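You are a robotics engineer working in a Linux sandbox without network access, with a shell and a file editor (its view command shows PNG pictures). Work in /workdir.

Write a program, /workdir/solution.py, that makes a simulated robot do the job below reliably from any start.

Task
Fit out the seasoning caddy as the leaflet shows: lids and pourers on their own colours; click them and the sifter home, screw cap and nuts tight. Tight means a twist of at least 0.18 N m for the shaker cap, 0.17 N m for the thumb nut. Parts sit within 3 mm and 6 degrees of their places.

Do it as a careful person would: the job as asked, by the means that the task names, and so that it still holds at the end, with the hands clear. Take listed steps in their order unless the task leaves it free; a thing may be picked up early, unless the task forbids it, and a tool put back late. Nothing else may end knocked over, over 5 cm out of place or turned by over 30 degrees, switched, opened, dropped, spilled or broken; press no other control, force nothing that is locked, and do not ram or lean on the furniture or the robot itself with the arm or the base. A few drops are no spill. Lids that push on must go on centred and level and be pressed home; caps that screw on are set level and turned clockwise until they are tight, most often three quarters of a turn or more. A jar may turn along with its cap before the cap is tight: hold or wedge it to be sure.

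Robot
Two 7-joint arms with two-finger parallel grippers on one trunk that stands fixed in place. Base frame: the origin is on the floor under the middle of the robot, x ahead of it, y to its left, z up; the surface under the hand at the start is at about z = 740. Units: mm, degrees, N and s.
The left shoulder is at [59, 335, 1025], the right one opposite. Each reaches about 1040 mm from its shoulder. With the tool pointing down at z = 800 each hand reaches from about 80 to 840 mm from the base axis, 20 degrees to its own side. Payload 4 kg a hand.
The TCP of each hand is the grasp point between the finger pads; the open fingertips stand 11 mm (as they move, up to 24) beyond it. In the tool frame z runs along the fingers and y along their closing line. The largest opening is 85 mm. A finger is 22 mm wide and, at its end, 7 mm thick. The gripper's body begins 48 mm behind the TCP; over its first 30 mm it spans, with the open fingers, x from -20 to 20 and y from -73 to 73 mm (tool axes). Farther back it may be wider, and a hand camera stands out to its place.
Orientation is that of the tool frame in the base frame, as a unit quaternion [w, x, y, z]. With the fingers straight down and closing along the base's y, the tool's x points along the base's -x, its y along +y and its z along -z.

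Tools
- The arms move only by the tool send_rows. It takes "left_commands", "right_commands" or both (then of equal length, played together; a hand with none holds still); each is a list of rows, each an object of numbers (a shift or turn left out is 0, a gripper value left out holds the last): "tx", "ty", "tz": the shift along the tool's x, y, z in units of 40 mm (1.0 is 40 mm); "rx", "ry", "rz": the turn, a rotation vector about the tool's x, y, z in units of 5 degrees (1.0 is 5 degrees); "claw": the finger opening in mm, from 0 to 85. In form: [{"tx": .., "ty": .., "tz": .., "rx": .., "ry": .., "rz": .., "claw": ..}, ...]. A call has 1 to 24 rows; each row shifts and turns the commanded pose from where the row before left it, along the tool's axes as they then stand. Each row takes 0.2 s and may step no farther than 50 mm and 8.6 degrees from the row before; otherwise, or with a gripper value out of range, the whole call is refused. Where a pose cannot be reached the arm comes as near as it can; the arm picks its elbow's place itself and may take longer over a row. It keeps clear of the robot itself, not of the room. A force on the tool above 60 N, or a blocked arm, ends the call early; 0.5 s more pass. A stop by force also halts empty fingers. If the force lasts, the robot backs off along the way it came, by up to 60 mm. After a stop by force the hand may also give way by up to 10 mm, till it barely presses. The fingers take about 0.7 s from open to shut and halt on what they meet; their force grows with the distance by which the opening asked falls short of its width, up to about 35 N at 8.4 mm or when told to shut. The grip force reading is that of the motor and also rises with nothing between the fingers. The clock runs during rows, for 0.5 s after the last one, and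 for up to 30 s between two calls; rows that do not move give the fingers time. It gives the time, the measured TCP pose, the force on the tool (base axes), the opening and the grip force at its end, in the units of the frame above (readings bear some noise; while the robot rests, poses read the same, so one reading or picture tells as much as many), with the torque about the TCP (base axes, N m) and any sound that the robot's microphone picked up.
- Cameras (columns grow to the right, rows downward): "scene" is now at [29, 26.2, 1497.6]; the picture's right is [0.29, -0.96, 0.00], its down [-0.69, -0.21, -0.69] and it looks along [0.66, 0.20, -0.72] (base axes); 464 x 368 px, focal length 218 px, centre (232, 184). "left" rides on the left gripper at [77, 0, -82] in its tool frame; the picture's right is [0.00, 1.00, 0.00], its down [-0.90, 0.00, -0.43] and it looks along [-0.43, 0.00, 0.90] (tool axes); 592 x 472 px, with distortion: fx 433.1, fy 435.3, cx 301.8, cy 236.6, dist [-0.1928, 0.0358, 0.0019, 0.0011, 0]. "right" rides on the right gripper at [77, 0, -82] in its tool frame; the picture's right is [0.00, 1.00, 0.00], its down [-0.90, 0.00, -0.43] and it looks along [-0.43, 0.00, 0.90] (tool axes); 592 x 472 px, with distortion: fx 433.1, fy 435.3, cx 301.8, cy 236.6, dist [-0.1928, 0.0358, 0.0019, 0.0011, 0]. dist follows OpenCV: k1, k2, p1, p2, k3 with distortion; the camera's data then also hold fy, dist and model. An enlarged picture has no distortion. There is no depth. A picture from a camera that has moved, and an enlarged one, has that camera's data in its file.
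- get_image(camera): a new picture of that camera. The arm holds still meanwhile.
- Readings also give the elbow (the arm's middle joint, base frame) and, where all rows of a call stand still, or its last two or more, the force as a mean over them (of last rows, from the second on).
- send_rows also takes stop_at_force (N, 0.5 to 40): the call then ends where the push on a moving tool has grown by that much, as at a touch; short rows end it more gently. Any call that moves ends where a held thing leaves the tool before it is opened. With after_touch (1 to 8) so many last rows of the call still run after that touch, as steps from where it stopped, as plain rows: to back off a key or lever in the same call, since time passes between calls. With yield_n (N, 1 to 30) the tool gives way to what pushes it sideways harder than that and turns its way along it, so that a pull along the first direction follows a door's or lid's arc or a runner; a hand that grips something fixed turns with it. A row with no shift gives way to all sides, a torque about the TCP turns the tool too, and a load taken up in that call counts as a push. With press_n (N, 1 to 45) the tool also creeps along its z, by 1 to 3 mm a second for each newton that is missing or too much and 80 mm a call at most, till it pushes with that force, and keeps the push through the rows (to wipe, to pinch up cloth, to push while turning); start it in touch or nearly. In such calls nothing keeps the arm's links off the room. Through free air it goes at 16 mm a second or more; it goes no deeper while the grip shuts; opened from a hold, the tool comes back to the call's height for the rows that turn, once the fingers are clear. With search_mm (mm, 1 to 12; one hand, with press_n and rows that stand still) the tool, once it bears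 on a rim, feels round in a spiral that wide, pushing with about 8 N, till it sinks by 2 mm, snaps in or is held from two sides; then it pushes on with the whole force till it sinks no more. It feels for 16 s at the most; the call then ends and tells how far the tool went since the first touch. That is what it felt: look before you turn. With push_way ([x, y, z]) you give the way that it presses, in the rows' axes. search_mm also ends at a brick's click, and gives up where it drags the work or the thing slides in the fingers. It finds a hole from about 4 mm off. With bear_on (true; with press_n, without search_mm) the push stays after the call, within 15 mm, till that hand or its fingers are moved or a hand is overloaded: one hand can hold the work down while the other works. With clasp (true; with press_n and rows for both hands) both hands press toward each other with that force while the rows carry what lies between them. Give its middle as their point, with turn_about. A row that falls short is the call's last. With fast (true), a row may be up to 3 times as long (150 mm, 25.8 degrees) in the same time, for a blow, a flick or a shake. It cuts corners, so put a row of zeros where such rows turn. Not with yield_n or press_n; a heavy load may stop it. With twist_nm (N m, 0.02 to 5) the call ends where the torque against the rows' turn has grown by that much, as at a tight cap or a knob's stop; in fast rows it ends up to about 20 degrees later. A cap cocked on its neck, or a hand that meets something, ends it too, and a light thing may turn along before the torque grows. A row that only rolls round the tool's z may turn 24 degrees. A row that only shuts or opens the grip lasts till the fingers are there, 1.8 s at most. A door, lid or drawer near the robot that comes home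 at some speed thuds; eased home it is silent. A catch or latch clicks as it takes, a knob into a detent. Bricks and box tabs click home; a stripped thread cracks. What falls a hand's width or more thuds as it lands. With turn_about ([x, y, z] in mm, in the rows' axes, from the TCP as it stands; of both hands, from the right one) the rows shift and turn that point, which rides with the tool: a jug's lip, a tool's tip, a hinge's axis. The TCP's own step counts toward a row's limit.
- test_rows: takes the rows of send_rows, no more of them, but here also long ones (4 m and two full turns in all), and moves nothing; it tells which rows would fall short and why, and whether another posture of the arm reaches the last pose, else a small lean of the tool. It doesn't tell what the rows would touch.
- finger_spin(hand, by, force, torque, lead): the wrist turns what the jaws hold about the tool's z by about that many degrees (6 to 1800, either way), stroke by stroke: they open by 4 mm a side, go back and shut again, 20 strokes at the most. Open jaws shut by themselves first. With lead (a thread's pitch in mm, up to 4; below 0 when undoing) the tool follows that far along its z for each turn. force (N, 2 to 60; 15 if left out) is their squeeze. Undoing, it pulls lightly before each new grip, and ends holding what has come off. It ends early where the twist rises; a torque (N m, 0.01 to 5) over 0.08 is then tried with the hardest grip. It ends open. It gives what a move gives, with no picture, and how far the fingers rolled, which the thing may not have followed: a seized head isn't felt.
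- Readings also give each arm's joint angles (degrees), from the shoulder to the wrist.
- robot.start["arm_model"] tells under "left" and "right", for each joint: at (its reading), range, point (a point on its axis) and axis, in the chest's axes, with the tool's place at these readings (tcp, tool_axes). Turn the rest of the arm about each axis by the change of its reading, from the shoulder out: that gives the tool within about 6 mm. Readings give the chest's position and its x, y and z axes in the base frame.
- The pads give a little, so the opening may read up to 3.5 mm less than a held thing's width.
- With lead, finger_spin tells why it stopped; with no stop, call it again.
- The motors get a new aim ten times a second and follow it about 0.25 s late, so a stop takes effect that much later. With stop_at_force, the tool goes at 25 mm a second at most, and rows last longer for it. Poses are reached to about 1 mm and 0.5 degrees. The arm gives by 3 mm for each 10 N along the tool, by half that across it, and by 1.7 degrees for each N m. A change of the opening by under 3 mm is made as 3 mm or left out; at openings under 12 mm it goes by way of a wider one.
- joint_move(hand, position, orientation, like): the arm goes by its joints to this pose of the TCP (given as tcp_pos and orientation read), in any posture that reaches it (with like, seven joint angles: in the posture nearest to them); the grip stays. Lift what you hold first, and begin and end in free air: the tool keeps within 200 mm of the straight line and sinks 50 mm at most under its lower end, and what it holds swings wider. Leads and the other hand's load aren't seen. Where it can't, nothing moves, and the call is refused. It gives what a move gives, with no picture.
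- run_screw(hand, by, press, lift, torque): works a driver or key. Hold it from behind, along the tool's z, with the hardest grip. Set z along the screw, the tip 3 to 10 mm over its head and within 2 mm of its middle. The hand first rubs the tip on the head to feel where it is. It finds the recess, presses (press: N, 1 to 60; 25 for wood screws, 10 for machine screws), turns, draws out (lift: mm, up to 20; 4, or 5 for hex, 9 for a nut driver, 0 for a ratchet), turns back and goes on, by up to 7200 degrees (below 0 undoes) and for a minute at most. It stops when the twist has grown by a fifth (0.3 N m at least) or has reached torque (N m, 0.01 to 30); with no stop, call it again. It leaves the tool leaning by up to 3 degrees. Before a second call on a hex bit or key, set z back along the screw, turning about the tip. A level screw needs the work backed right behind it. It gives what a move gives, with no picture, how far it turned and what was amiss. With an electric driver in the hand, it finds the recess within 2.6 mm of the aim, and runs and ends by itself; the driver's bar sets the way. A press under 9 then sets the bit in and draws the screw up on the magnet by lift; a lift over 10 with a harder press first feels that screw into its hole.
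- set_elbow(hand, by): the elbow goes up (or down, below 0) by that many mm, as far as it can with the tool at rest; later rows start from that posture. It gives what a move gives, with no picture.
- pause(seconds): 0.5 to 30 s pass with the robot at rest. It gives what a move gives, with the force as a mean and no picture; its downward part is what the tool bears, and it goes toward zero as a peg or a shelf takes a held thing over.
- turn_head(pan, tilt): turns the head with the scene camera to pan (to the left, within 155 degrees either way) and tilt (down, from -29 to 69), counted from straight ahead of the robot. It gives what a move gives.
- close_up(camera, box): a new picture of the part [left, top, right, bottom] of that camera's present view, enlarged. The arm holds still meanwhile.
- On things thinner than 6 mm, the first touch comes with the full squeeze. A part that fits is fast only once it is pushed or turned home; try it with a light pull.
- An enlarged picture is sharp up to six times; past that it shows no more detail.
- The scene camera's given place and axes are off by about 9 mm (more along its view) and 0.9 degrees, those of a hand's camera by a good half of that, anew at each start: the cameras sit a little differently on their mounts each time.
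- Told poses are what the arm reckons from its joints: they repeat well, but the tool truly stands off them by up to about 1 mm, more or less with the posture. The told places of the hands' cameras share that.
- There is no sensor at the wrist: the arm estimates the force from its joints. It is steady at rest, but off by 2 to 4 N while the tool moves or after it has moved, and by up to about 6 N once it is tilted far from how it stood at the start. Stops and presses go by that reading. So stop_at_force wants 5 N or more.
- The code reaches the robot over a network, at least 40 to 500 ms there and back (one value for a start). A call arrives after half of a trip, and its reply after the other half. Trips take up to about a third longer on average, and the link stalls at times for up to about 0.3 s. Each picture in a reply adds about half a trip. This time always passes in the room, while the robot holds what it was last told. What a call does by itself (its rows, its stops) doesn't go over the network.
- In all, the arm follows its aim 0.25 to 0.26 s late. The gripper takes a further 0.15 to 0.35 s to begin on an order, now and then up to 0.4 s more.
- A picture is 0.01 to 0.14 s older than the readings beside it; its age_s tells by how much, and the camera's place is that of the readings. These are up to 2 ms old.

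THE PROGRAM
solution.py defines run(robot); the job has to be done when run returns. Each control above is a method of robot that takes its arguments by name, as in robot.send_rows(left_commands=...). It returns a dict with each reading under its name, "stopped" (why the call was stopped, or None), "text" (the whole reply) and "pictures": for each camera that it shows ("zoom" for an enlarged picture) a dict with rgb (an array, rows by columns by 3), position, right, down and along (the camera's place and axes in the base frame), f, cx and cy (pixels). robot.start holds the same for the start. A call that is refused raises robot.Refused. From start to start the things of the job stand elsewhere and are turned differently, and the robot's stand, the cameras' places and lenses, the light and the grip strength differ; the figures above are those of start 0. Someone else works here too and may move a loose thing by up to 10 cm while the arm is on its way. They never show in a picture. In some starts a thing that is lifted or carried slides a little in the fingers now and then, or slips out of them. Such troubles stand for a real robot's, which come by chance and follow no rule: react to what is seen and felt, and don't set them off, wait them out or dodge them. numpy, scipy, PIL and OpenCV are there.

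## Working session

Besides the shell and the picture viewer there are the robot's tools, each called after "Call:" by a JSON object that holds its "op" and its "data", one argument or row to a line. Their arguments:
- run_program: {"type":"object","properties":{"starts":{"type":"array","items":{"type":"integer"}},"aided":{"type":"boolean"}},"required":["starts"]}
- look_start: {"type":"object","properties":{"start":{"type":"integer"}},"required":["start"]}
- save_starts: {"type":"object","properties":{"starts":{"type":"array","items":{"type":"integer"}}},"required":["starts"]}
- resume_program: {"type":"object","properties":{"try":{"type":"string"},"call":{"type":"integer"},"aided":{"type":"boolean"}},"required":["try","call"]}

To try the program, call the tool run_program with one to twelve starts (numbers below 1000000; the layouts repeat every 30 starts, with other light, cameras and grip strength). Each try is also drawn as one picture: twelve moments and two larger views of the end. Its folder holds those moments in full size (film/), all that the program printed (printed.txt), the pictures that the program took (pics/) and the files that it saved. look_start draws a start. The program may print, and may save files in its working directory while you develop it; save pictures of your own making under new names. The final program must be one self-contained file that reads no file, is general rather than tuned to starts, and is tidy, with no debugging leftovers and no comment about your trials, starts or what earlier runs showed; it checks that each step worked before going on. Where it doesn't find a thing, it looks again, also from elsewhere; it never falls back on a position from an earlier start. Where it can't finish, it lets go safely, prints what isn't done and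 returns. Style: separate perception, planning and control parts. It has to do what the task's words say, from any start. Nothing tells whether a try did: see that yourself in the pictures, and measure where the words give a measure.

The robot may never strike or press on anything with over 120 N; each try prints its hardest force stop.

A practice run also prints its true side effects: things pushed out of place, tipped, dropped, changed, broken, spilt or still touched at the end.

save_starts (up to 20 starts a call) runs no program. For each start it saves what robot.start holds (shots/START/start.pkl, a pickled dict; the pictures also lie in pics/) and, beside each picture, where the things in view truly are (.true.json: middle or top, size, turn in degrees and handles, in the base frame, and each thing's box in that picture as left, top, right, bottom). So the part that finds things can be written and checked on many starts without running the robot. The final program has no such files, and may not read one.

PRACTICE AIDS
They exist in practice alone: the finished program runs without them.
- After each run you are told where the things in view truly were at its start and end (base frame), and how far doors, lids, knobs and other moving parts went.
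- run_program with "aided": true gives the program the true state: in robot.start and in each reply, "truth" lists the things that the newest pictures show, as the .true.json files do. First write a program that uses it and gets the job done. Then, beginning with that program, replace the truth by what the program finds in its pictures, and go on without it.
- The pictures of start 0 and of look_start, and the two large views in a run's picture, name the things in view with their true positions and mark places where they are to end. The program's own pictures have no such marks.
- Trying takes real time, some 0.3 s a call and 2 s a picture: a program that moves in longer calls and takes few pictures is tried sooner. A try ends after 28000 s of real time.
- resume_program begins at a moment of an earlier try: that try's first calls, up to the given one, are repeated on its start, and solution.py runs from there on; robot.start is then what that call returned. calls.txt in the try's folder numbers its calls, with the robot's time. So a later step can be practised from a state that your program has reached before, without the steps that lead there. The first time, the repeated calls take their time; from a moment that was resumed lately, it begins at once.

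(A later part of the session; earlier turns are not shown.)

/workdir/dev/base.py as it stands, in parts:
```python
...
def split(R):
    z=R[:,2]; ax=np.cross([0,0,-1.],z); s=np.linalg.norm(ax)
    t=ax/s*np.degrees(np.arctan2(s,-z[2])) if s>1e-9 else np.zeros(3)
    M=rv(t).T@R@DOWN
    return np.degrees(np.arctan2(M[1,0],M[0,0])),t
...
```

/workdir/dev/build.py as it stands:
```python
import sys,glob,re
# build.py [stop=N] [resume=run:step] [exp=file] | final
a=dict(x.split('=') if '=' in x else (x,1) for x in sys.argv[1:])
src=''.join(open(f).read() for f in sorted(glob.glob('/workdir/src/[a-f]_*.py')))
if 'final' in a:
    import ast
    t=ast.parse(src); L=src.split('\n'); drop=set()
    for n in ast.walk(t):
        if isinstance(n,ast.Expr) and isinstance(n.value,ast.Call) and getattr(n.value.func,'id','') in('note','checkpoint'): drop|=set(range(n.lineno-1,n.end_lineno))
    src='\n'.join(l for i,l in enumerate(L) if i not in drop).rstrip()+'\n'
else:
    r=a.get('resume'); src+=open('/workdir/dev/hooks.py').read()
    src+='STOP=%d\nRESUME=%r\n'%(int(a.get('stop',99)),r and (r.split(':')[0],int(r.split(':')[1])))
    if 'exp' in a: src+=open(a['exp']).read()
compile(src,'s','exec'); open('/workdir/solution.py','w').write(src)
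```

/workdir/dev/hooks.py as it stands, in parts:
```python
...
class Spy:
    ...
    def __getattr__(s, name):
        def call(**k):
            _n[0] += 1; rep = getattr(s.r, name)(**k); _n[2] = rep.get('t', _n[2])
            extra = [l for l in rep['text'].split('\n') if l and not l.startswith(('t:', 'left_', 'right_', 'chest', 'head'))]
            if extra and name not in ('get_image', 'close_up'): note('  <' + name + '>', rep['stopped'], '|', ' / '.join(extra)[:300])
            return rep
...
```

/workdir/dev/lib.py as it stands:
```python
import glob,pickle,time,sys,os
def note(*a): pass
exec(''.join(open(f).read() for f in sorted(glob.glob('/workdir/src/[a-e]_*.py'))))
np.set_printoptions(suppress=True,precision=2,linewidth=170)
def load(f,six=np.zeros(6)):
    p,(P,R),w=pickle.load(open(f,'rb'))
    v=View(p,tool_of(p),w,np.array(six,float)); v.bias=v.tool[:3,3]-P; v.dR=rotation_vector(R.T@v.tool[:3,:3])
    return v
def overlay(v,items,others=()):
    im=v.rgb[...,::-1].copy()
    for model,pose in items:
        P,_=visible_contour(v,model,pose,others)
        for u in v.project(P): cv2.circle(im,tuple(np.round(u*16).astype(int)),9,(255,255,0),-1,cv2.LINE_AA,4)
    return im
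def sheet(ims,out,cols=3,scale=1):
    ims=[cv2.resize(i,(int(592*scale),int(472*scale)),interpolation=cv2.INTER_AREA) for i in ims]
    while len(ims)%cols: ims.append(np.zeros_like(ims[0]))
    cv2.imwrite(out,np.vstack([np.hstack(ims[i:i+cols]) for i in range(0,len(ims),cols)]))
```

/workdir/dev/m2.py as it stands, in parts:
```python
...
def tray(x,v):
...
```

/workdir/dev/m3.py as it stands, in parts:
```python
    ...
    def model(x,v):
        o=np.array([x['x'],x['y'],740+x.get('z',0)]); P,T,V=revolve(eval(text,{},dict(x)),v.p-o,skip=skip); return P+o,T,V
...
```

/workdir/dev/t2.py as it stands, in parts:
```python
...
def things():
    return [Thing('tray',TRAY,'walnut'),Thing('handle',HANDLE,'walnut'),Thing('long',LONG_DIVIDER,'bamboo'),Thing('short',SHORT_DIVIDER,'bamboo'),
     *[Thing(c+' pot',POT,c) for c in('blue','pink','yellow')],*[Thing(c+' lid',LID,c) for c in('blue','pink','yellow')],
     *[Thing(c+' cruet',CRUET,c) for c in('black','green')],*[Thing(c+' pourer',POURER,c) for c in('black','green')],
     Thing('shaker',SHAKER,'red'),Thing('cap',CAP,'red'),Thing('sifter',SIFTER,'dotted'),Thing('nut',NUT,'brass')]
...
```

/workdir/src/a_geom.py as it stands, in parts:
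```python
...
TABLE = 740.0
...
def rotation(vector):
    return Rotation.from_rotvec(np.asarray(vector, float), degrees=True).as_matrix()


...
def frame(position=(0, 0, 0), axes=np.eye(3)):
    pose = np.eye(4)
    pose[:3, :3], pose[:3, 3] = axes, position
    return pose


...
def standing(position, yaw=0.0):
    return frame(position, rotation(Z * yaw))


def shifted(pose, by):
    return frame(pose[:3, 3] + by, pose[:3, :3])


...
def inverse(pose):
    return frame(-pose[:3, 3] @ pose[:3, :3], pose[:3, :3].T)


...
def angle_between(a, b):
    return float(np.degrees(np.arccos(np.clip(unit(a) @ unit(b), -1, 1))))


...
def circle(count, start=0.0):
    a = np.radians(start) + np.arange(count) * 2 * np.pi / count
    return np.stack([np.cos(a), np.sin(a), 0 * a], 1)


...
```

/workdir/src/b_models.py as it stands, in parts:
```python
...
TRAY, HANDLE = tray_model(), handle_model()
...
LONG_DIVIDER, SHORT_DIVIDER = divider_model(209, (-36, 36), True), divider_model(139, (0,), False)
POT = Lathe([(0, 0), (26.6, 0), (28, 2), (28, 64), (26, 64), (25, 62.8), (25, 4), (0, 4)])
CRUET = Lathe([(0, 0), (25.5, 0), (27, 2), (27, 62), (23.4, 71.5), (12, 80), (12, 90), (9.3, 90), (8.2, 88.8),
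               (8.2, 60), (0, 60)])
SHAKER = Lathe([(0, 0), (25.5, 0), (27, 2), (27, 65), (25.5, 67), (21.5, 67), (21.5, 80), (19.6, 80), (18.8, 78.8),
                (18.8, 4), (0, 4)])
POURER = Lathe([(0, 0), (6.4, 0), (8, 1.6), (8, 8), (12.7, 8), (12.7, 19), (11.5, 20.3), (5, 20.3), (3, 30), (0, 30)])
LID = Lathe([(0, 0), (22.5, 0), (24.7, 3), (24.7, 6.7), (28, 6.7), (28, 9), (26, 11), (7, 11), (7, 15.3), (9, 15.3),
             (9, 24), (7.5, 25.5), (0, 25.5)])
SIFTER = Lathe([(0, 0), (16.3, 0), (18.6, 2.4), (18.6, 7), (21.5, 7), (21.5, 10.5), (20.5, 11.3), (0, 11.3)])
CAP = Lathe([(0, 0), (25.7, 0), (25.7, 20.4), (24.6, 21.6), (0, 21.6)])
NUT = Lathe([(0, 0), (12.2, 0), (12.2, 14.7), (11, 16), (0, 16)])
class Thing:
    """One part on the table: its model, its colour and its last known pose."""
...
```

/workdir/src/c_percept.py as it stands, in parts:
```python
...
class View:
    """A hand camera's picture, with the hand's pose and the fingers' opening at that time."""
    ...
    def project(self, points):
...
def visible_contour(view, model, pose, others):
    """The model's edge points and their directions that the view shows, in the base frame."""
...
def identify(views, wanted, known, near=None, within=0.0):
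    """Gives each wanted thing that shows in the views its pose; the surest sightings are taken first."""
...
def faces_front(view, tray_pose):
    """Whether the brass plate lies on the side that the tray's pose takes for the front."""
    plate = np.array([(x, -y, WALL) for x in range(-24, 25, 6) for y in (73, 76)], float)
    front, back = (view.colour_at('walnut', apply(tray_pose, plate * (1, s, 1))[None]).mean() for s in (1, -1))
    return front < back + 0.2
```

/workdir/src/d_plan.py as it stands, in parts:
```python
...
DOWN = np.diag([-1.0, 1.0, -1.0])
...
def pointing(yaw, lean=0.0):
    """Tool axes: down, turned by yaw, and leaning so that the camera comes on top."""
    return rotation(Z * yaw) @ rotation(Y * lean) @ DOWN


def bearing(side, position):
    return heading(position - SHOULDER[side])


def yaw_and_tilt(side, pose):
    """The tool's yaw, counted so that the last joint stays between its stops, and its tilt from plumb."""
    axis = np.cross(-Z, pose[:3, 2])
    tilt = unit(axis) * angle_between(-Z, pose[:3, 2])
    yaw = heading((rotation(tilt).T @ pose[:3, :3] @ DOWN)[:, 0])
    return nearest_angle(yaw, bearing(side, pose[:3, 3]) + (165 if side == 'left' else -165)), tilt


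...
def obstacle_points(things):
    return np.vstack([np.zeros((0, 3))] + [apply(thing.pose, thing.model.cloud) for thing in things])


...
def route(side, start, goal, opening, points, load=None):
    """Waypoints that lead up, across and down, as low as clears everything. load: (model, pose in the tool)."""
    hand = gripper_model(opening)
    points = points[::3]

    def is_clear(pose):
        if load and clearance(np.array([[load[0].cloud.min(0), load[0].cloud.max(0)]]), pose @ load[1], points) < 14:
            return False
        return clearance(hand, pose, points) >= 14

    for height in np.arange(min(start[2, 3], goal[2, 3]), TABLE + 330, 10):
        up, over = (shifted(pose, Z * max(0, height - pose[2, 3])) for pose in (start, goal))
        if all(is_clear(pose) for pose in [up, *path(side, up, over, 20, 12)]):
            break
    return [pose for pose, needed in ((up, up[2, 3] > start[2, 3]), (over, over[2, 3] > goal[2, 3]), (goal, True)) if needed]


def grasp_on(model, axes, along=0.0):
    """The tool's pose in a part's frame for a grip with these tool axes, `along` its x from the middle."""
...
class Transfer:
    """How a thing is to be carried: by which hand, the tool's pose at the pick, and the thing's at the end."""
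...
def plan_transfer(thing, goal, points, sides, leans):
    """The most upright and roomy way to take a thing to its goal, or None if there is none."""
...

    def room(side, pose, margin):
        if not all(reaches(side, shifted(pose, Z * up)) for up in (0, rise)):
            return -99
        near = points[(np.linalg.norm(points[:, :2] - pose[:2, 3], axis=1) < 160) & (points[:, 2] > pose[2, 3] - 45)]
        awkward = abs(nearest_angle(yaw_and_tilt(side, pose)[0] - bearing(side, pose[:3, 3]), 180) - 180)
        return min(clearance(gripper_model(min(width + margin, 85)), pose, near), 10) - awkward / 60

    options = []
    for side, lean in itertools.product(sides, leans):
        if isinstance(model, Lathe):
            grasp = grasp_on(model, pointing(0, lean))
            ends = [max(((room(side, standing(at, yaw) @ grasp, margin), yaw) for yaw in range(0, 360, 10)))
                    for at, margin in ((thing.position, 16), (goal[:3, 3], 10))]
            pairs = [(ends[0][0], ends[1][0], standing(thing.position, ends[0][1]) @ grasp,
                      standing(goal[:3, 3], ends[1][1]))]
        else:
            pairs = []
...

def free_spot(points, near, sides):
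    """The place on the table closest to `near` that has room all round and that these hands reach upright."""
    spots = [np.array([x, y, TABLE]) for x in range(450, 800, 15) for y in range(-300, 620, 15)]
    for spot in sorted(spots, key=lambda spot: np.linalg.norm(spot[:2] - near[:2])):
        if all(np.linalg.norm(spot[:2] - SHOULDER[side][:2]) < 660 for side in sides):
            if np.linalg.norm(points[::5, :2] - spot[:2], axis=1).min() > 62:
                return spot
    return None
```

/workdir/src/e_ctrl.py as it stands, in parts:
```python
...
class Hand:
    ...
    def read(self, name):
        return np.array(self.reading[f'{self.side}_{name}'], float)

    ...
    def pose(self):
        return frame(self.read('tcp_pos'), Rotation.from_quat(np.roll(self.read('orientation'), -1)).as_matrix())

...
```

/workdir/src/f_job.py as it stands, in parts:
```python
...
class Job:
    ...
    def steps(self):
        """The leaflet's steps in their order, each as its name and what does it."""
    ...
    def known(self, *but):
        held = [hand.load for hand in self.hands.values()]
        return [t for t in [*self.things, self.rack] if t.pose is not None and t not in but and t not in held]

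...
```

```bash
cd /workdir; sed -i 's/return heading(position - SHOULDER\[side\])/return heading(position[:2] - SHOULDER[side][:2])/' src/d_plan.py
python3 - <<'E'
exec(open('/workdir/dev/lib.py').read())
exec(open('src/f_job.py').read())
st=pickle.load(open('shots/1/start.pkl','rb'))
class R: start=st
job=Job(R); cal=pickle.load(open('tmp/cal.pkl','rb'))
for s in (1,4,8):
    job=Job(R); t0=time.time()
    vs=[load(f'runs/007_start{s}/'+n+'.pkl',cal[s][0] if 'L' in n else cal[s][1]) for n in('sL0','sL1','sL2','sR0','sR1')]
    identify(vs[:1],[job.tray],[]); 
    if job.tray.pose[0,1]<0: job.tray.pose=job.tray.pose@standing((0,0,0),180)
    print(faces_front(vs[0],job.tray.pose),faces_front(vs[0],job.tray.pose@standing((0,0,0),180)))
    identify(vs,job.things[1:],job.known()); print([t.name for t in job.things if t.pose is None],time.time()-t0)
    job.shorts.sort(key=lambda short: np.linalg.norm(short.position - job.long.position)); job.rack.pose=shifted(job.shorts[0].pose,-Z*6)
    for thing,step,where in job.steps():
        t0=time.time()
        goal=job.tray.pose@where if isinstance(where,np.ndarray) else frame(where.position+Z*(where.model.height-7)) if isinstance(where,Thing) else job.tray.pose@frame((150*where,0,37))
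        p=plan_transfer(thing,goal,obstacle_points(job.known(thing)),['left','right'],range(0,55,5))
        if p is None: print(thing.name,'NONE',thing.position); continue
        place=p.goal@inverse(thing.pose)@p.pick
        print(thing.name,p.side,thing.position,'lean %.0f yaw %.0f -> %.0f'%(angle_between(-Z,p.pick[:3,2]),yaw_and_tilt(p.side,p.pick)[0],yaw_and_tilt(p.side,place)[0]),'%.1fs'%(time.time()-t0))
        thing.pose=goal
E
```

```text
True False
[] 13.334697246551514
long divider left [608.89 454.89 746.  ] lean 0 yaw 186 -> 93 0.5s
short divider left [604.69 496.7  746.  ] lean 0 yaw 186 -> 183 0.4s
short divider left [600.03 538.44 746.  ] lean 0 yaw 186 -> 183 0.7s
black cruet left [ 790.19 -134.14  740.  ] lean 35 yaw 150 -> 290 1.3s
green cruet right [766.56 -36.59 740.  ] lean 25 yaw -160 -> -290 1.8s
shaker right [ 776.35 -252.98  740.  ] lean 15 yaw -170 -> 50 1.6s
black pourer left [448.52  59.78 740.  ] lean 0 yaw 140 -> 320 1.6s
green pourer left [523.61   0.26 740.  ] lean 0 yaw 140 -> 310 2.2s
sifter left [ 513.11 -159.14  740.  ] lean 0 yaw 130 -> 290 2.1s
cap left [781.03 476.96 740.  ] lean 10 yaw 190 -> -10 1.4s
blue pot left [ 671.16 -210.94  740.  ] lean 25 yaw 140 -> 280 2.2s
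pink pot left [676.69 -32.04 740.  ] lean 10 yaw 150 -> 290 3.2s
yellow pot right [ 689.28 -115.27  740.  ] lean 5 yaw -160 -> -290 3.0s
blue lid left [ 608.07 -108.73  740.  ] lean 5 yaw 140 -> 320 1.7s
pink lid left [ 589.32 -223.67  740.  ] lean 15 yaw 130 -> 300 2.2s
yellow lid left [589.54 -10.3  740.  ] lean 0 yaw 150 -> 310 2.7s
handle left [793.12 184.84 740.  ] lean 20 yaw 96 -> 93 0.1s
thumb nut left [650.89 616.66 740.  ] lean 0 yaw 210 -> 120 2.3s
thumb nut left [489.69 531.65 740.  ] lean 0 yaw 200 -> 290 3.3s
True False
[] 14.333285808563232
long divider left [557.03 444.82 746.  ] lean 0 yaw 150 -> 85 0.6s
short divider left [577.51 481.48 746.  ] lean 0 yaw 150 -> 175 0.7s
short divider left [598.31 517.94 746.  ] lean 0 yaw 150 -> 175 0.7s
black cruet right [855.36 -63.26 740.  ] lean 30 yaw -160 -> 60 1.3s
green cruet right [774.24 -56.05 740.  ] lean 20 yaw -160 -> -300 2.1s
shaker right [ 780.52 -209.04  740.  ] lean 10 yaw -170 -> 40 1.9s
black pourer left [459.73 -60.25 740.  ] lean 0 yaw 140 -> 310 1.6s
green pourer left [ 466.42 -120.63  740.  ] lean 0 yaw 130 -> 300 1.7s
sifter left [ 503.65 -219.31  740.  ] lean 5 yaw 130 -> 290 2.1s
cap left [790.5  537.67 740.  ] lean 15 yaw 200 -> -0 1.6s
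blue pot left [ 680.68 -207.62  740.  ] lean 25 yaw 140 -> 270 2.5s
pink pot right [685.43 -45.5  740.  ] lean 10 yaw -140 -> -270 3.7s
yellow pot right [ 679.29 -125.67  740.  ] lean 0 yaw -160 -> -300 3.9s
blue lid left [ 603.07 -120.71  740.  ] lean 5 yaw 140 -> 310 1.9s
pink lid right [ 585.15 -244.2   740.  ] lean 10 yaw -170 -> 50 2.3s
yellow lid right [581.32 -32.2  740.  ] lean 0 yaw -150 -> -290 3.3s
handle left [730.64 204.87 740.  ] lean 10 yaw 84 -> 85 0.1s
thumb nut left [714.67 505.12 740.  ] lean 0 yaw 190 -> 90 2.4s
thumb nut left [586.77 623.57 740.  ] lean 0 yaw 210 -> 300 4.1s
True False
[] 14.835834980010986
long divider left [707.29 442.03 746.  ] lean 0 yaw 189 -> 82 0.5s
short divider left [700.34 483.44 746.  ] lean 0 yaw 189 -> 172 0.5s
short divider left [693.75 525.1  746.  ] lean 0 yaw 189 -> 172 0.5s
black cruet right [ 815.43 -115.51  740.  ] lean 25 yaw -160 -> -290 1.4s
green cruet right [760.3    1.57 740.  ] lean 20 yaw -150 -> -280 2.0s
shaker right [ 768.89 -218.2   740.  ] lean 10 yaw -170 -> 40 2.0s
black pourer left [518.43 -12.   740.  ] lean 0 yaw 140 -> 310 2.3s
green pourer left [507.65 -96.98 740.  ] lean 0 yaw 140 -> 310 1.9s
sifter left [ 460.1  -184.92  740.  ] lean 0 yaw 130 -> 290 1.8s
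cap left [625.   660.62 740.  ] lean 0 yaw 210 -> 10 1.7s
blue pot left [ 684.79 -199.89  740.  ] lean 25 yaw 130 -> 260 2.3s
pink pot left [676.72 -12.37 740.  ] lean 5 yaw 150 -> 280 3.5s
yellow pot right [ 712.42 -116.34  740.  ] lean 5 yaw -160 -> 60 3.7s
blue lid left [ 611.5  -120.14  740.  ] lean 5 yaw 140 -> 320 1.8s
pink lid right [ 589.96 -228.26  740.  ] lean 10 yaw -170 -> 60 2.3s
yellow lid right [595.52 -22.35 740.  ] lean 0 yaw -150 -> -280 3.2s
handle left [735.38 214.97 740.  ] lean 10 yaw 99 -> 82 0.2s
thumb nut left [500.32 555.76 740.  ] lean 0 yaw 210 -> 110 2.6s
thumb nut left [470.54 605.23 740.  ] lean 0 yaw 210 -> 290 4.1s
```

```bash
cd /workdir; python3 - <<'E'
s=open('src/d_plan.py').read()
a=s.index("    options = []\n    for side, lean"); b=s.index("def free_spot")
s=s[:a]+'''    best, best_worth = None, -np.inf
    for lean, side in itertools.product(leans, sides):
        if best_worth > 13 - lean / 3:
            break
        if isinstance(model, Lathe):
            grasp = grasp_on(model, pointing(0, lean))
            picks, places = ([standing(at, yaw) @ grasp for yaw in range(0, 360, 10)] for at in (thing.position, goal[:3, 3]))
            choices = [(picks, places)]
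        else:
            grasps = [grasp_on(model, rotation(X * lean * way) @ DOWN, -22 if model is SHORT_DIVIDER else 0) for way in (1, -1)]
            choices = [[[at @ standing((0, 0, 0), yaw) @ grasp for yaw in (0, 180)] for at in (thing.pose, goal)]
                       for grasp in grasps]
        for picks, places in choices:
            at_pick, at_place = [room(side, pose, 16) for pose in picks], [room(side, pose, 10) for pose in places]
            least = min(max(at_pick), max(at_place))
            worth = least + 0.2 * (max(at_pick) + max(at_place)) - lean / 3
            if least > -2 and worth > best_worth:
                pick, place = picks[np.argmax(at_pick)], places[np.argmax(at_place)]
                best, best_worth = Transfer(side, pick, place @ inverse(pick) @ thing.pose), worth
    return best


'''+s[b:]
open('src/d_plan.py','w').write(s)
E
python3 dev/build.py stop=9
```

```text
(no output)
```

Call:
{"op": "run_program", "data": {
  "starts": [1]
}}

```text
start 1: the program ran to its end; ended at 35 s after 17 calls; force stops 0; side effects: none; picture: runs/009_start1/film.png
truly, at the start (base frame, mm): caddy tray middle [605.0, 224.0, 764.0], turned -87.0 degrees; long divider middle [609.0, 454.0, 767.0], turned 6.0 degrees; short divider middle [605.0, 496.0, 767.0], turned 6.0 degrees; short divider middle [600.0, 538.0, 767.0], turned 6.0 degrees; salt pot middle [671.0, -210.0, 772.0], turned -89.0 degrees; sugar pot middle [677.0, -32.0, 772.0], turned -86.0 degrees; pepper pot middle [689.0, -115.0, 772.0], turned -81.0 degrees; soy cruet middle [789.0, -134.0, 785.0], turned -116.0 degrees; vinegar cruet middle [767.0, -37.0, 785.0], turned -86.0 degrees; chilli shaker middle [773.0, -253.0, 780.0], turned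 -84.0 degrees; carrying handle middle [793.0, 184.0, 801.0], turned -84.0 degrees; pot lid middle [607.0, -109.0, 753.0], turned -85.0 degrees; pot lid middle [588.0, -223.0, 753.0], turned -90.0 degrees; pot lid middle [589.0, -11.0, 753.0], turned -105.0 degrees; pourer middle [448.0, 60.0, 755.0], turned -99.0 degrees; pourer middle [523.0, 0.0, 755.0], turned -71.0 degrees
truly, at the end (base frame, mm): caddy tray middle [605.0, 224.0, 764.0], turned -87.0 degrees; long divider middle [609.0, 454.0, 767.0], turned 6.0 degrees; short divider middle [605.0, 496.0, 767.0], turned 6.0 degrees; short divider middle [600.0, 538.0, 767.0], turned 6.0 degrees; salt pot middle [671.0, -210.0, 772.0], turned -89.0 degrees; sugar pot middle [677.0, -32.0, 772.0], turned -86.0 degrees; pepper pot middle [689.0, -115.0, 772.0], turned -81.0 degrees; soy cruet middle [789.0, -134.0, 785.0], turned -116.0 degrees; vinegar cruet middle [767.0, -37.0, 785.0], turned -86.0 degrees; chilli shaker middle [773.0, -253.0, 780.0], turned -84.0 degrees; carrying handle middle [793.0, 184.0, 801.0], turned -84.0 degrees; pot lid middle [607.0, -109.0, 753.0], turned -85.0 degrees; pot lid middle [588.0, -223.0, 753.0], turned -90.0 degrees; pot lid middle [589.0, -11.0, 753.0], turned -105.0 degrees; sifter middle [512.0, -159.0, 746.0], turned -111.0 degrees; shaker cap middle [782.0, 476.0, 751.0], turned -88.0 degrees
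            ~~~~~^^^^^^^^^^^^^^^^^^^^^^^^^^^^^^^^^^^^^^^^^^^^^^^^^^^^^^^^^^^^^^^^^^^^^^^^^^^^^^^^
  File "solution.py", line 725, in route
    return [pose for pose, needed in ((up, up[2, 3] > start[2, 3]), (over, over[2, 3] > goal[2, 3]), (goal, True)) if needed]
                                       ^^
UnboundLocalError: cannot access local variable 'up' where it is not associated with a value
```

```bash
cd /workdir; cat runs/009_start1/log.txt | head -8; python3 - <<'E'
s=open('src/d_plan.py').read()
s=s.replace("    for height in np.arange(min(start[2, 3], goal[2, 3]), TABLE + 330, 10):","    for height in np.arange(min(start[2, 3], goal[2, 3], TABLE + 290), TABLE + 300, 10):")
open('src/d_plan.py','w').write(s)
E
python3 dev/build.py stop=9
```

```text
[1 p0 5s]   <send_rows> None | left joints allow a turn about the tool's z of: [210.0, -210.0]
[2 p1 5s] found tray 0.65 [595.21 221.71 740.  ] 93.56
[3 p1 10s]   <send_rows> None | left joints allow a turn about the tool's z of: [330.0, -90.0]
[5 p2 13s]   <send_rows> None | left joints allow a turn about the tool's z of: [240.0, -180.0]
[7 p3 16s]   <send_rows> None | left joints allow a turn about the tool's z of: [150.0, -270.0]
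[9 p4 19s]   <send_rows> None | left joints allow a turn about the tool's z of: [60.0, -360.0]
[11 p5 21s]   <send_rows> None | left joints allow a turn about the tool's z of: [120.0, -320.0]
[13 p6 25s]   <send_rows> None | left joints allow a turn about the tool's z of: [230.0, -230.0]
```

Call:
{"op": "run_program", "data": {
  "starts": [1]
}}

```text
start 1: the program ran to its end; ended at 354 s after 254 calls; force stops 0; side effects: none; picture: runs/010_start1/film.png
truly, at the start (base frame, mm): caddy tray middle [605.0, 224.0, 764.0], turned -87.0 degrees; long divider middle [609.0, 454.0, 767.0], turned 6.0 degrees; short divider middle [605.0, 496.0, 767.0], turned 6.0 degrees; short divider middle [600.0, 538.0, 767.0], turned 6.0 degrees; salt pot middle [671.0, -210.0, 772.0], turned -89.0 degrees; sugar pot middle [677.0, -32.0, 772.0], turned -86.0 degrees; pepper pot middle [689.0, -115.0, 772.0], turned -81.0 degrees; soy cruet middle [789.0, -134.0, 785.0], turned -116.0 degrees; vinegar cruet middle [767.0, -37.0, 785.0], turned -86.0 degrees; chilli shaker middle [773.0, -253.0, 780.0], turned -84.0 degrees; carrying handle middle [793.0, 184.0, 801.0], turned -84.0 degrees; pot lid middle [607.0, -109.0, 753.0], turned -85.0 degrees; pot lid middle [588.0, -223.0, 753.0], turned -90.0 degrees; pot lid middle [589.0, -11.0, 753.0], turned -105.0 degrees; pourer middle [448.0, 60.0, 755.0], turned -99.0 degrees; pourer middle [523.0, 0.0, 755.0], turned -71.0 degrees
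truly, at the end (base frame, mm): caddy tray middle [609.0, 220.0, 764.0], turned -87.0 degrees; long divider middle [610.0, 220.0, 767.0], turned -87.0 degrees; short divider middle [608.0, 256.0, 767.0], turned 4.0 degrees; short divider middle [613.0, 184.0, 767.0], turned 3.0 degrees; salt pot middle [671.0, -210.0, 772.0], turned -89.0 degrees; sugar pot middle [677.0, -32.0, 772.0], turned -86.0 degrees; pepper pot middle [689.0, -115.0, 772.0], turned -81.0 degrees; soy cruet middle [644.0, 294.0, 791.0], turned -126.0 degrees; vinegar cruet middle [647.0, 221.0, 791.0], turned -96.0 degrees; chilli shaker middle [653.0, 149.0, 786.0], turned -54.0 degrees; carrying handle middle [793.0, 184.0, 801.0], turned -84.0 degrees; pot lid middle [607.0, -109.0, 753.0], turned -85.0 degrees; pot lid middle [588.0, -223.0, 753.0], turned -90.0 degrees; pot lid middle [589.0, -11.0, 753.0], turned -105.0 degrees; pourer middle [644.0, 294.0, 843.0], turned -59.0 degrees; pourer middle [646.0, 221.0, 844.0], turned -37.0 degrees
```

```bash
cd /workdir; sed -i "s/'chest', 'head'))/'chest', 'head', 'left joints', 'right joints'))/" dev/hooks.py; grep -v "joints allow.*\]$" runs/010_start1/log.txt | grep -v "in hand supp" | cut -c1-200; grep -i click runs/010_start1/log.txt | cut -c1-300
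```

```text
[2 p1 5s] found tray 0.65 [595.21 221.71 740.  ] 93.56
[14 p7 25s] camera left [-6.29 -6.6   2.29  0.32  0.21  0.18] [0.02 1.4  0.18] [605.52 223.28 739.9 ] -86.61 0.79
[29 p13 53s] camera right [ 1.23 -1.45 -0.62 -0.57 -0.05 -0.08] [ 1.37  0.9  -0.72] [606.79 224.01 740.02] -86.67 0.76
[33 p15 58s] found sifter 0.88 [ 512.14 -160.12  740.  ] 0.00
[33 p15 58s] found short divider 0.87 [605.04 495.14 746.  ] 6.18
[33 p15 58s] found thumb nut 0.82 [490.66 530.04 740.  ] 0.00
[33 p15 58s] found thumb nut 0.77 [651.16 615.05 740.  ] 0.00
[33 p15 58s] found cap 0.75 [781.33 476.93 740.  ] 0.00
[33 p15 58s] found short divider 0.74 [600.29 536.87 746.  ] 6.13
[33 p15 58s] found long divider 0.72 [609.08 453.62 746.  ] 6.20
[33 p15 58s] found pink pot 0.72 [676.73 -31.42 740.  ] 0.00
[33 p15 58s] found yellow pot 0.67 [ 688.84 -116.45  740.  ] 0.00
[33 p15 58s] found handle 0.67 [793.12 185.06 740.  ] 95.80
[33 p15 58s] found blue lid 0.65 [ 607.14 -110.09  740.  ] 0.00
[33 p15 58s] found yellow lid 0.63 [588.93 -11.77 740.  ] 0.00
[33 p15 58s] found green pourer 0.62 [523.33  -1.1  740.  ] 0.00
[33 p15 58s] found black pourer 0.62 [448.49  58.54 740.  ] 0.00
[33 p15 58s] found green cruet 0.57 [766.39 -36.   740.  ] 0.00
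[33 p15 58s] found pink lid 0.54 [ 588.37 -224.54  740.  ] 0.00
[33 p15 58s] found blue pot 0.54 [ 670.12 -211.95  740.  ] 0.00
[33 p15 58s] found shaker 0.51 [ 773.84 -255.25  740.  ] 0.00
[33 p15 58s] found black cruet 0.47 [ 789.56 -135.67  740.  ] 0.00
[33 p15 58s] =========== step 0 long divider call 33 real 77
[33 p15 58s] plan long divider left [609.08 453.62 792.44] 186.20 [ 0. -0.  0.]
[36 p16 78s] refresh long divider [-0.41  0.02  0.  ] 0.06 0.74
[39 p16 84s] grip 5.90 35.3
[40 p17 84s] refresh long divider [-0.18  0.51  0.  ] -0.36 0.81
[40 p17 84s] held [ 0.57 -0.12 46.61] seen [-0.57  0.14 -0.33] [-0.18 -0.59 -0.  ]
[44 p18 89s] slide [ 0.29  0.   -0.01] [ 0.16 -0.07  0.  ]
[44 p18 89s] refresh tray [ 0.04 -0.09  0.  ] -0.01 0.86
[47 p19 92s] slide [-1.34  0.02  0.04] [ 0.16 -0.08  0.  ]
[47 p19 92s] miss [-1.43 -0.02 -0.76] [ 0.05 -0.23 -0.36]
[50 p20 94s] slide [-0.51 -0.    0.38] [ 0.09 -0.14  0.  ]
[50 p20 94s] miss [-0.03 -0.09  0.63] [0.03 0.28 0.14]
[51 p20 96s] lower -2 46 [-2.14  0.17 46.11] [ 0.  -1.3  0.4] [ 0.29  0.06 -0.01]
[52 p20 99s] lower -2 27 [-1.53  0.33 26.31] [0.6 0.1 1.4] [ 0.    0.2  -0.04]
[53 p20 100s] lower 1.70 27 [ 1.84 -0.27 26.71] [0.  1.  0.8] [ 0.07  0.09 -0.04]
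[54 p20 101s] lower 1.70 23 [ 2.51  0.32 22.45] [-1.   0.4  1.3] [ 0.06 -0.09  0.08]
[55 p20 104s] lower 1.20 -0.50 [ 2.31  0.25 -0.14] [0.2 0.4 3.1] [-0.16  0.3  -0.1 ]
[59 p21 108s] refresh tray [-0.16 -0.01  0.  ] -0.04 0.83
[59 p21 108s] misfit long divider [ 1.27 -0.73  2.25] [-1.56  2.55  0.1 ] 0.84
[59 p21 108s] =========== step 1 short divider call 59 real 126
[59 p21 108s] plan short divider left [626.92 497.51 792.44] 186.18 [ 0. -0.  0.]
[61 p22 111s] found short divider 0.55 [604.43 495.5  746.  ] 6.17
[64 p22 116s] grip 5.90 35.4
[65 p23 116s] refresh short divider [-0.04 -0.38  0.  ] -0.05 0.72
[65 p23 116s] held [-21.85   0.18  45.96] seen [ 0.94 -0.23 -0.66] [0.16 0.56 0.  ]
[69 p24 121s] slide [-0.1   0.1   0.07] [-0.03 -0.44 -0.  ]
[69 p24 121s] refresh tray [ 0.66 -3.99  0.  ] 0.03 0.76
[72 p25 124s] slide [0.1  0.06 0.01] [-0.02  0.09  0.  ]
[72 p25 124s] miss [ 0.12  0.69 -0.26] [-0.02 -0.15 -0.13]
[75 p26 126s] slide [ 0.02  0.07 -0.  ] [-0.02  0.02  0.  ]
[75 p26 126s] miss [0.35 0.02 0.24] [-0.08  0.02  0.21]
[76 p26 128s] lower -2 46 [-2.41 -0.35 46.33] [-1.3 -0.4  1. ] [ 0.01 -0.05 -0.18]
[77 p26 131s] lower -2 27 [-2.41 -0.35 26.43] [ 0.3 -0.1  0.2] [-0.02  0.15  0.01]
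[78 p26 132s] lower 1.70 27 [ 1.41 -0.18 26.78] [-1.6 -1.1  0.3] [0.04 0.23 0.  ]
[79 p26 134s] lower 1.70 23 [ 1.25  0.14 23.09] [-0.5  0.1 -0.1] [0.  0.2 0. ]
[80 p26 136s] lower 1.20 -0.50 [ 2.23 -0.12  0.49] [0.1 0.1 4.7] [ 0.01  0.26 -0.02]
[84 p27 141s] refresh tray [2.22 0.39 0.  ] -0.32 0.72
[84 p27 141s] misfit short divider [-0.02 -0.83  2.02] [-1.14  0.85  0.25] 0.80
[84 p27 141s] =========== step 2 short divider call 84 real 171
[84 p27 141s] plan short divider left [622.16 539.22 792.44] 186.13 [ 0. -0.  0.]
[86 p28 144s] refresh short divider [-0.19  0.2   0.  ] 0.05 0.77
[89 p28 150s] grip 5.90 35.3
[90 p29 150s] refresh short divider [-0.11  0.66  0.  ] -0.00 0.77
[90 p29 150s] held [-22.79   0.04  45.77] seen [0.49 0.03 0.01] [-0.12  0.4  -0.  ]
[94 p30 156s] slide [ 0.5  -0.07 -0.02] [ 0.12  0.65 -0.  ]
[94 p30 156s] refresh tray [-0.29 -0.38  0.  ] -0.10 0.74
[97 p31 159s] slide [ 0.2  -0.12 -0.82] [ 0.18  0.16 -0.  ]
[97 p31 159s] miss [0.09 0.01 0.56] [ 0.15 -0.42  0.05]
[98 p31 160s] lower -2 46 [-1.82  0.23 46.09] [ 0.3 -1.4  0.5] [0.19 0.33 0.02]
[99 p31 164s] lower -2 27 [-1.52  0.22 26.79] [ 0.2 -0.2  0.1] [ 0.13  0.35 -0.08]
[100 p31 165s] lower 1.70 27 [ 0.98 -0.01 26.94] [-1.9  0.4 -0.1] [ 0.    0.24 -0.18]
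[101 p31 167s] lower 1.70 23 [ 1.73 -0.   22.53] [0.2 0.2 0.5] [-0.11  0.13 -0.05]
[102 p31 170s] lower 1.20 -0.50 [ 2.1  -0.25  0.89] [-1.6  1.5  3.2] [-0.04 -0.07 -0.02]
[106 p32 173s] refresh tray [1.51 0.16 0.  ] 0.29 0.72
[106 p32 173s] misfit short divider [ 0.74 -0.05  1.11] [ 0.14 -0.36 -0.13] 0.80
[106 p32 173s] =========== step 3 black cruet call 106 real 213
[106 p32 173s] plan black cruet left [ 785.38 -133.26  808.03] 150.00 [-17.5  -30.31   0.  ]
[108 p33 178s] found black cruet 0.59 [ 788.14 -134.63  740.  ] 0.00
[111 p33 184s] grip 53.40 36.6
[112 p34 184s] refresh black cruet [-0.35 -0.79  0.  ] 0.00 0.64
[112 p34 184s] held [-34.2    0.23  57.7 ] seen [-0.98  0.12 -0.7 ] [-0.09 -0.79 -0.  ]
[117 p35 191s] slide [-0.43  0.01 -0.18] [-0.01 -0.28  0.  ]
[117 p35 191s] refresh tray [-0.18 -0.33  0.  ] 0.08 0.81
[120 p36 195s] slide [ 1.8  -0.19  1.06] [ 0.14  1.33 -0.  ]
[120 p36 195s] miss [ 2.25 -1.35 -0.49] [-0.3  -1.04  0.17]
[123 p37 197s] slide [ 0.02 -0.2   0.06] [0.15 0.04 0.  ]
[123 p37 197s] miss [-0.04  0.26 -0.06] [-0.29 -0.25 -0.11]
[125 p37 201s] down [-0.2   0.54  1.04] [-1.  -1.3  2. ]
[129 p38 205s] refresh tray [-0.25  0.33  0.  ] -0.09 0.80
[129 p38 205s] refresh black cruet [-0.67  1.15  0.  ] -0.00 0.47
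[129 p38 205s] placed [-0.9  -0.49  0.  ]
[129 p38 205s] =========== step 4 green cruet call 129 real 257
[129 p38 205s] plan green cruet left [763.9  -34.56 807.94] 150.00 [-10.   -17.32   0.  ]
[131 p39 209s] found green cruet 0.50 [766.19 -36.93 740.  ] 0.00
[135 p39 214s] grip 53.80 36.9
[136 p40 214s] refresh green cruet [-0.18  0.19  0.  ] 0.00 0.51
[136 p40 214s] held [-19.57   0.36  63.7 ] seen [ 0.25 -0.01 -0.4 ] [-0.01 -0.07 -0.  ]
[140 p41 220s] slide [0.23 0.04 0.01] [-0.04  0.11 -0.  ]
[140 p41 220s] refresh tray [0.18 0.09 0.  ] 0.04 0.79
[143 p42 223s] slide [ 0.35  0.06 -0.11] [-0.05  0.1  -0.  ]
[143 p42 223s] miss [ 0.39  0.48 -0.71] [ 0.   -0.34 -0.03]
[146 p43 225s] slide [ 0.33  0.07 -0.06] [-0.06  0.12 -0.  ]
[146 p43 225s] miss [-0.2   0.22 -0.37] [-0.17  0.15 -0.03]
[148 p43 229s] down [-0.29 -0.12  0.44] [-0.1 -1.4  1.5]
[152 p44 233s] refresh tray [-0.07 -0.24  0.  ] -0.04 0.77
[152 p44 233s] refresh green cruet [-0.19 -0.09  0.  ] -0.00 0.47
[152 p44 233s] placed [-0.18 -0.12  0.  ]
[152 p44 233s] =========== step 5 shaker call 152 real 296
[152 p44 233s] plan shaker right [ 771.69 -255.63  807.56] -170.00 [  2.6  -14.77   0.  ]
[155 p45 239s] found shaker 0.60 [ 773.53 -252.72  740.  ] 0.00
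[158 p45 245s] grip 53.80 36.6
[159 p46 245s] refresh shaker [0.41 0.78 0.  ] 0.00 0.68
[159 p46 245s] held [-14.82  -0.9   66.59] seen [-0.11  0.2   0.34] [-0.18  0.1  -0.  ]
[163 p47 251s] slide [0.11 0.03 0.04] [-0.01  0.09 -0.  ]
[163 p47 251s] refresh tray [0.23 1.06 0.  ] -0.04 0.74
[166 p48 254s] slide [ 0.27 -0.07  0.01] [ 0.07  0.19 -0.  ]
[166 p48 254s] miss [-0.05  0.3  -0.67] [-0.26 -0.12 -0.28]
[168 p48 258s] down [ 1.1  -0.93  0.27] [-0.6  0.8  0.6]
[172 p49 262s] refresh tray [0.43 0.07 0.  ] 0.17 0.74
[172 p49 262s] refresh shaker [ 0.82 -0.65  0.  ] 0.00 0.62
[172 p49 262s] placed [0.85 0.14 0.  ]
[172 p49 262s] =========== step 6 black pourer call 172 real 334
[172 p49 262s] plan black pourer left [448.49  58.54 772.57] 140.00 [ 0. -0.  0.]
[175 p50 270s] found black pourer 0.50 [447.26  59.72 740.  ] 0.00
[178 p50 276s] grip 26.10 36.3
[179 p51 276s] refresh black pourer [-0.3   0.29  0.  ] 0.00 0.66
[179 p51 276s] held [-0.26  0.09 32.38] seen [0.15 0.03 0.72] [ 0.02  1.92 -0.  ]
[182 p52 280s] slide [ 0.04  0.02 -0.07] [-0.02 -0.02  0.  ]
[182 p52 280s] refresh black cruet [-0.61 -1.14  0.  ] -0.00 0.62
[185 p53 283s] slide [ 0.38 -0.04 -0.72] [-0.   -0.61 -0.  ]
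[185 p53 283s] miss [0.76 0.22 0.82] [ 0.59  0.3  -0.11]
[188 p54 285s] slide [ 0.15 -0.01 -0.15] [ 0.01  0.02 -0.  ]
[188 p54 285s] miss [ 0.17 -0.12  0.33] [-0.1   0.12 -0.11]
[189 p54 287s] push 8.00 [ 0.24 -0.27  7.74] [ 0.3 -0.2  1. ]
[190 p54 287s] push 6.00 [-0.14  0.05  5.24] [ 0.1 -0.6 -0.3]
[191 p54 288s] push 4.00 [ 0.15 -0.06  3.74] [0.2 0.4 0.4]
[192 p54 289s] push 2.00 [ 0.18 -0.35  2.24] [0.3 0.4 1.9]
[193 p54 290s] push 0.00 [ 0.25 -0.41  2.14] [-0.3  0.4  4.2]
[194 p54 290s] push -2.00 [ 0.42 -0.68  2.04] [-0.9  0.6  7.1]
[195 p54 291s] push -4.00 [ 0.59 -0.82  1.94] [-1.   0.8  9.8]
[196 p54 292s] push -6.00 [ 0.68 -1.03  1.54] [-2.1  0.9 12.7]
[197 p54 293s] push -8.00 [ 1.2  -1.6   1.64] [-2.9  1.2 15.3]
[198 p54 294s]   <send_rows> None | left joints allow a turn about the tool's z of: [210.0, -200.0] / heard: snap
[198 p54 294s] push -10.00 [ 1.44 -1.72  0.75] [-2.5  1.5 16.4]
[202 p55 298s] misfit black pourer [ 1.46 -1.63 -1.86] [-0.85 -1.44  0.  ] 0.72
[202 p55 298s] =========== step 7 green pourer call 202 real 379
[202 p55 298s] plan green pourer left [523.33  -1.1  772.57] 140.00 [ 0. -0.  0.]
[204 p56 301s] found green pourer 0.57 [521.76  -0.3  740.  ] 0.00
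[207 p56 306s] grip 26.10 36.4
[208 p57 306s] refresh green pourer [-0.24 -0.04  0.  ] 0.00 0.67
[208 p57 306s] held [-0.21 -0.3  33.06] seen [ 0.38  0.03 -0.11] [-0.09  0.67 -0.  ]
[211 p58 310s] slide [-0.22  0.02  0.14] [-0.02 -0.1   0.  ]
[211 p58 310s] refresh green cruet [-0.68 -1.37  0.  ] -0.00 0.59
[214 p59 312s] slide [ 0.09 -0.04 -0.52] [-0.01 -0.78  0.  ]
[214 p59 312s] miss [-0.35  0.35  0.29] [-0.1   0.07 -0.06]
[215 p59 314s] push 8.00 [ 0.49 -0.03  7.74] [-1.1 -0.8 -0.4]
[216 p59 314s] push 6.00 [0.32 0.07 5.64] [-0.6 -0.5 -0.4]
[217 p59 315s] push 4.00 [0.32 0.07 3.54] [-0.1  0.1 -0.5]
[218 p59 316s] push 2.00 [0.41 0.02 1.24] [-0.3  0.1 -0.7]
[219 p59 317s] push 0.00 [ 0.63 -0.31  1.04] [-0.9  0.1  1.6]
[220 p59 318s] push -2.00 [ 1.02 -0.64  1.14] [-1.3  0.6  3. ]
[221 p59 318s] push -4.00 [ 1.5  -0.93  1.14] [-2.   0.1  5.6]
[222 p59 319s] push -6.00 [ 1.55 -1.    0.94] [-2.4  0.4  8.3]
[223 p59 320s] push -8.00 [ 1.63 -1.05  0.94] [-3.2  0.6 11. ]
[224 p59 321s] push -10.00 [ 2.01 -1.12  0.84] [-4.1  0.4 13.5]
[228 p60 325s] misfit green pourer [ 0.08 -0.49 -0.03] [-0.91 -1.05 -0.  ] 0.73
[228 p60 325s] =========== step 8 sifter call 228 real 414
[228 p60 325s] plan sifter left [ 512.14 -160.12  766.79] 130.00 [ 0. -0.  0.]
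[230 p61 328s] found sifter 0.71 [ 510.99 -159.68  740.  ] 0.00
[233 p61 334s] grip 42.90 36.7
[234 p62 334s] refresh sifter [0.29 0.04 0.  ] 0.00 0.58
[234 p62 334s] held [-0.18  0.01 26.96] seen [ 0.42 -0.03 -0.43] [ 0.01  0.41 -0.  ]
[237 p63 339s] slide [ 0.12  0.03 -0.23] [-0.01 -0.02  0.  ]
[237 p63 339s] refresh shaker [-0.8  -1.03  0.  ] 0.00 0.70
[240 p64 341s] slide [-0.    0.02 -0.39] [-0.04 -0.36  0.  ]
[240 p64 341s] miss [ 0.02 -0.24 -0.79] [ 0.03  0.09 -0.22]
[241 p64 343s] push 7.00 [ 0.33 -0.5   8.24] [-0.9 -0.8  0.1]
[242 p64 344s] push 5.00 [ 0.08 -0.23  5.44] [ 0.  -2.   0.2]
[243 p64 344s] push 3.00 [-0.35  0.02  3.34] [-1.3 -0.5  0.4]
[244 p64 345s] push 1.00 [-0.02 -0.3   2.34] [-1.   0.2  1.4]
[245 p64 346s] push -1.00 [ 0.11 -0.49  2.24] [-1.1  0.6  3.7]
[246 p64 347s] push -3.00 [ 0.35 -0.86  2.04] [-1.7  0.8  6.7]
[247 p64 348s] push -5.00 [ 0.45 -0.88  2.04] [-1.6  0.4  8.1]
[248 p64 348s] push -7.00 [ 0.54 -0.93  1.94] [-2.3  0.6 10.9]
[249 p64 349s] push -9.00 [ 0.75 -1.17  1.84] [-3.2  0.9 13.6]
[250 p64 350s]   <send_rows> None | left joints allow a turn about the tool's z of: [200.0, -200.0] / heard: snap
[250 p64 350s] push -11.00 [ 1.33 -1.69  1.04] [-3.1  0.9 15.3]
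[254 p65 354s] misfit sifter [ 2.06 -1.87  1.9 ] [ 0.24  0.44 -0.  ] 0.73
[254 p65 354s] =========== step 9 cap call 254 real 454
[254 p65 354s] END real 454
```

View /workdir/runs/010_start1/film.png

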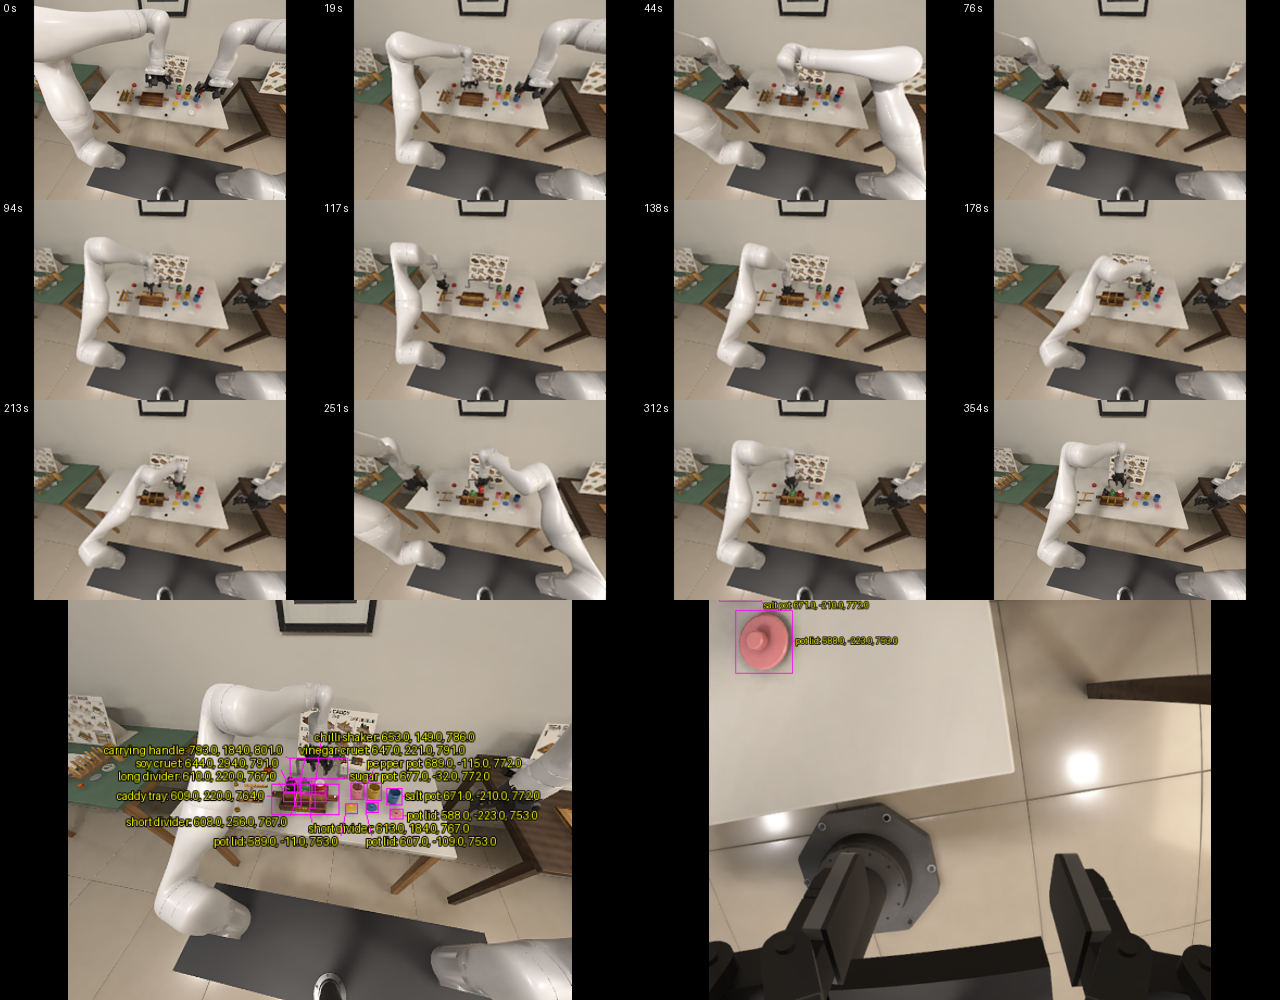

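```bash
cd /workdir; cat >> dev/lib.py <<'E'
MODELS=[TRAY,HANDLE,LONG_DIVIDER,SHORT_DIVIDER,SHORT_DIVIDER,CRUET,CRUET,SHAKER,POURER,POURER,SIFTER,CAP,POT,POT,POT,LID,LID,LID,NUT,NUT]
COLS='walnut walnut bamboo bamboo bamboo black green red black green dotted red blue pink yellow blue pink yellow brass brass'.split()
def rec(run,n):
    d=pickle.load(open(f'/workdir/runs/{run}/v/{n:03d}.pkl','rb')); rgb=cv2.imread(f'/workdir/runs/{run}/v/{n:03d}.png')[...,::-1].copy()
    v=View(dict(rgb=rgb,f=d['focal'][0],fy=d['focal'][1],cx=d['centre'][0]+.5,cy=d['centre'][1]+.5,dist=d['lens']),d['tool'],d['opening'],d['mount'])
    v.things=[Thing(str(i),m,c) for i,(m,c) in enumerate(zip(MODELS,COLS))]
    for t,p in zip(v.things,d['poses']): t.pose=p
    v.load=d['load']; v.grip=d['grip']
    if v.load is not None: v.things[v.load].pose=v.tool@v.grip
    return v
E
cat > dev/show.py <<'E'
exec(open('/workdir/dev/lib.py').read())
# show.py run [raw] [cols=3] [scale=1] n...
run=sys.argv[1]; o=dict(a.split('=') for a in sys.argv[2:] if '=' in a); ims=[]
for n in [int(a) for a in sys.argv[2:] if a.isdigit()]:
    v=rec(run,n); im=v.rgb[...,::-1].copy(); ts=[t for t in v.things if t.pose is not None]
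    if 'raw' not in sys.argv:
        for t in ts:
            P,_=visible_contour(v,t.model,t.pose,[x for x in ts if x is not t])
            for u in v.project(P): cv2.circle(im,tuple(np.round(u*16).astype(int)),8,(255,255,0) if v.load is None or t is not v.things[v.load] else (255,0,255),-1,cv2.LINE_AA,4)
    cv2.putText(im,str(n),(4,20),0,0.7,(0,0,255),2); ims.append(im)
sheet(ims,'/workdir/tmp/a.png',int(o.get('cols',3)),float(o.get('scale',1)))
E
python3 dev/show.py 010_start1 16 17 18 19 21 22 23 25 27
```

```text
(no output)
```

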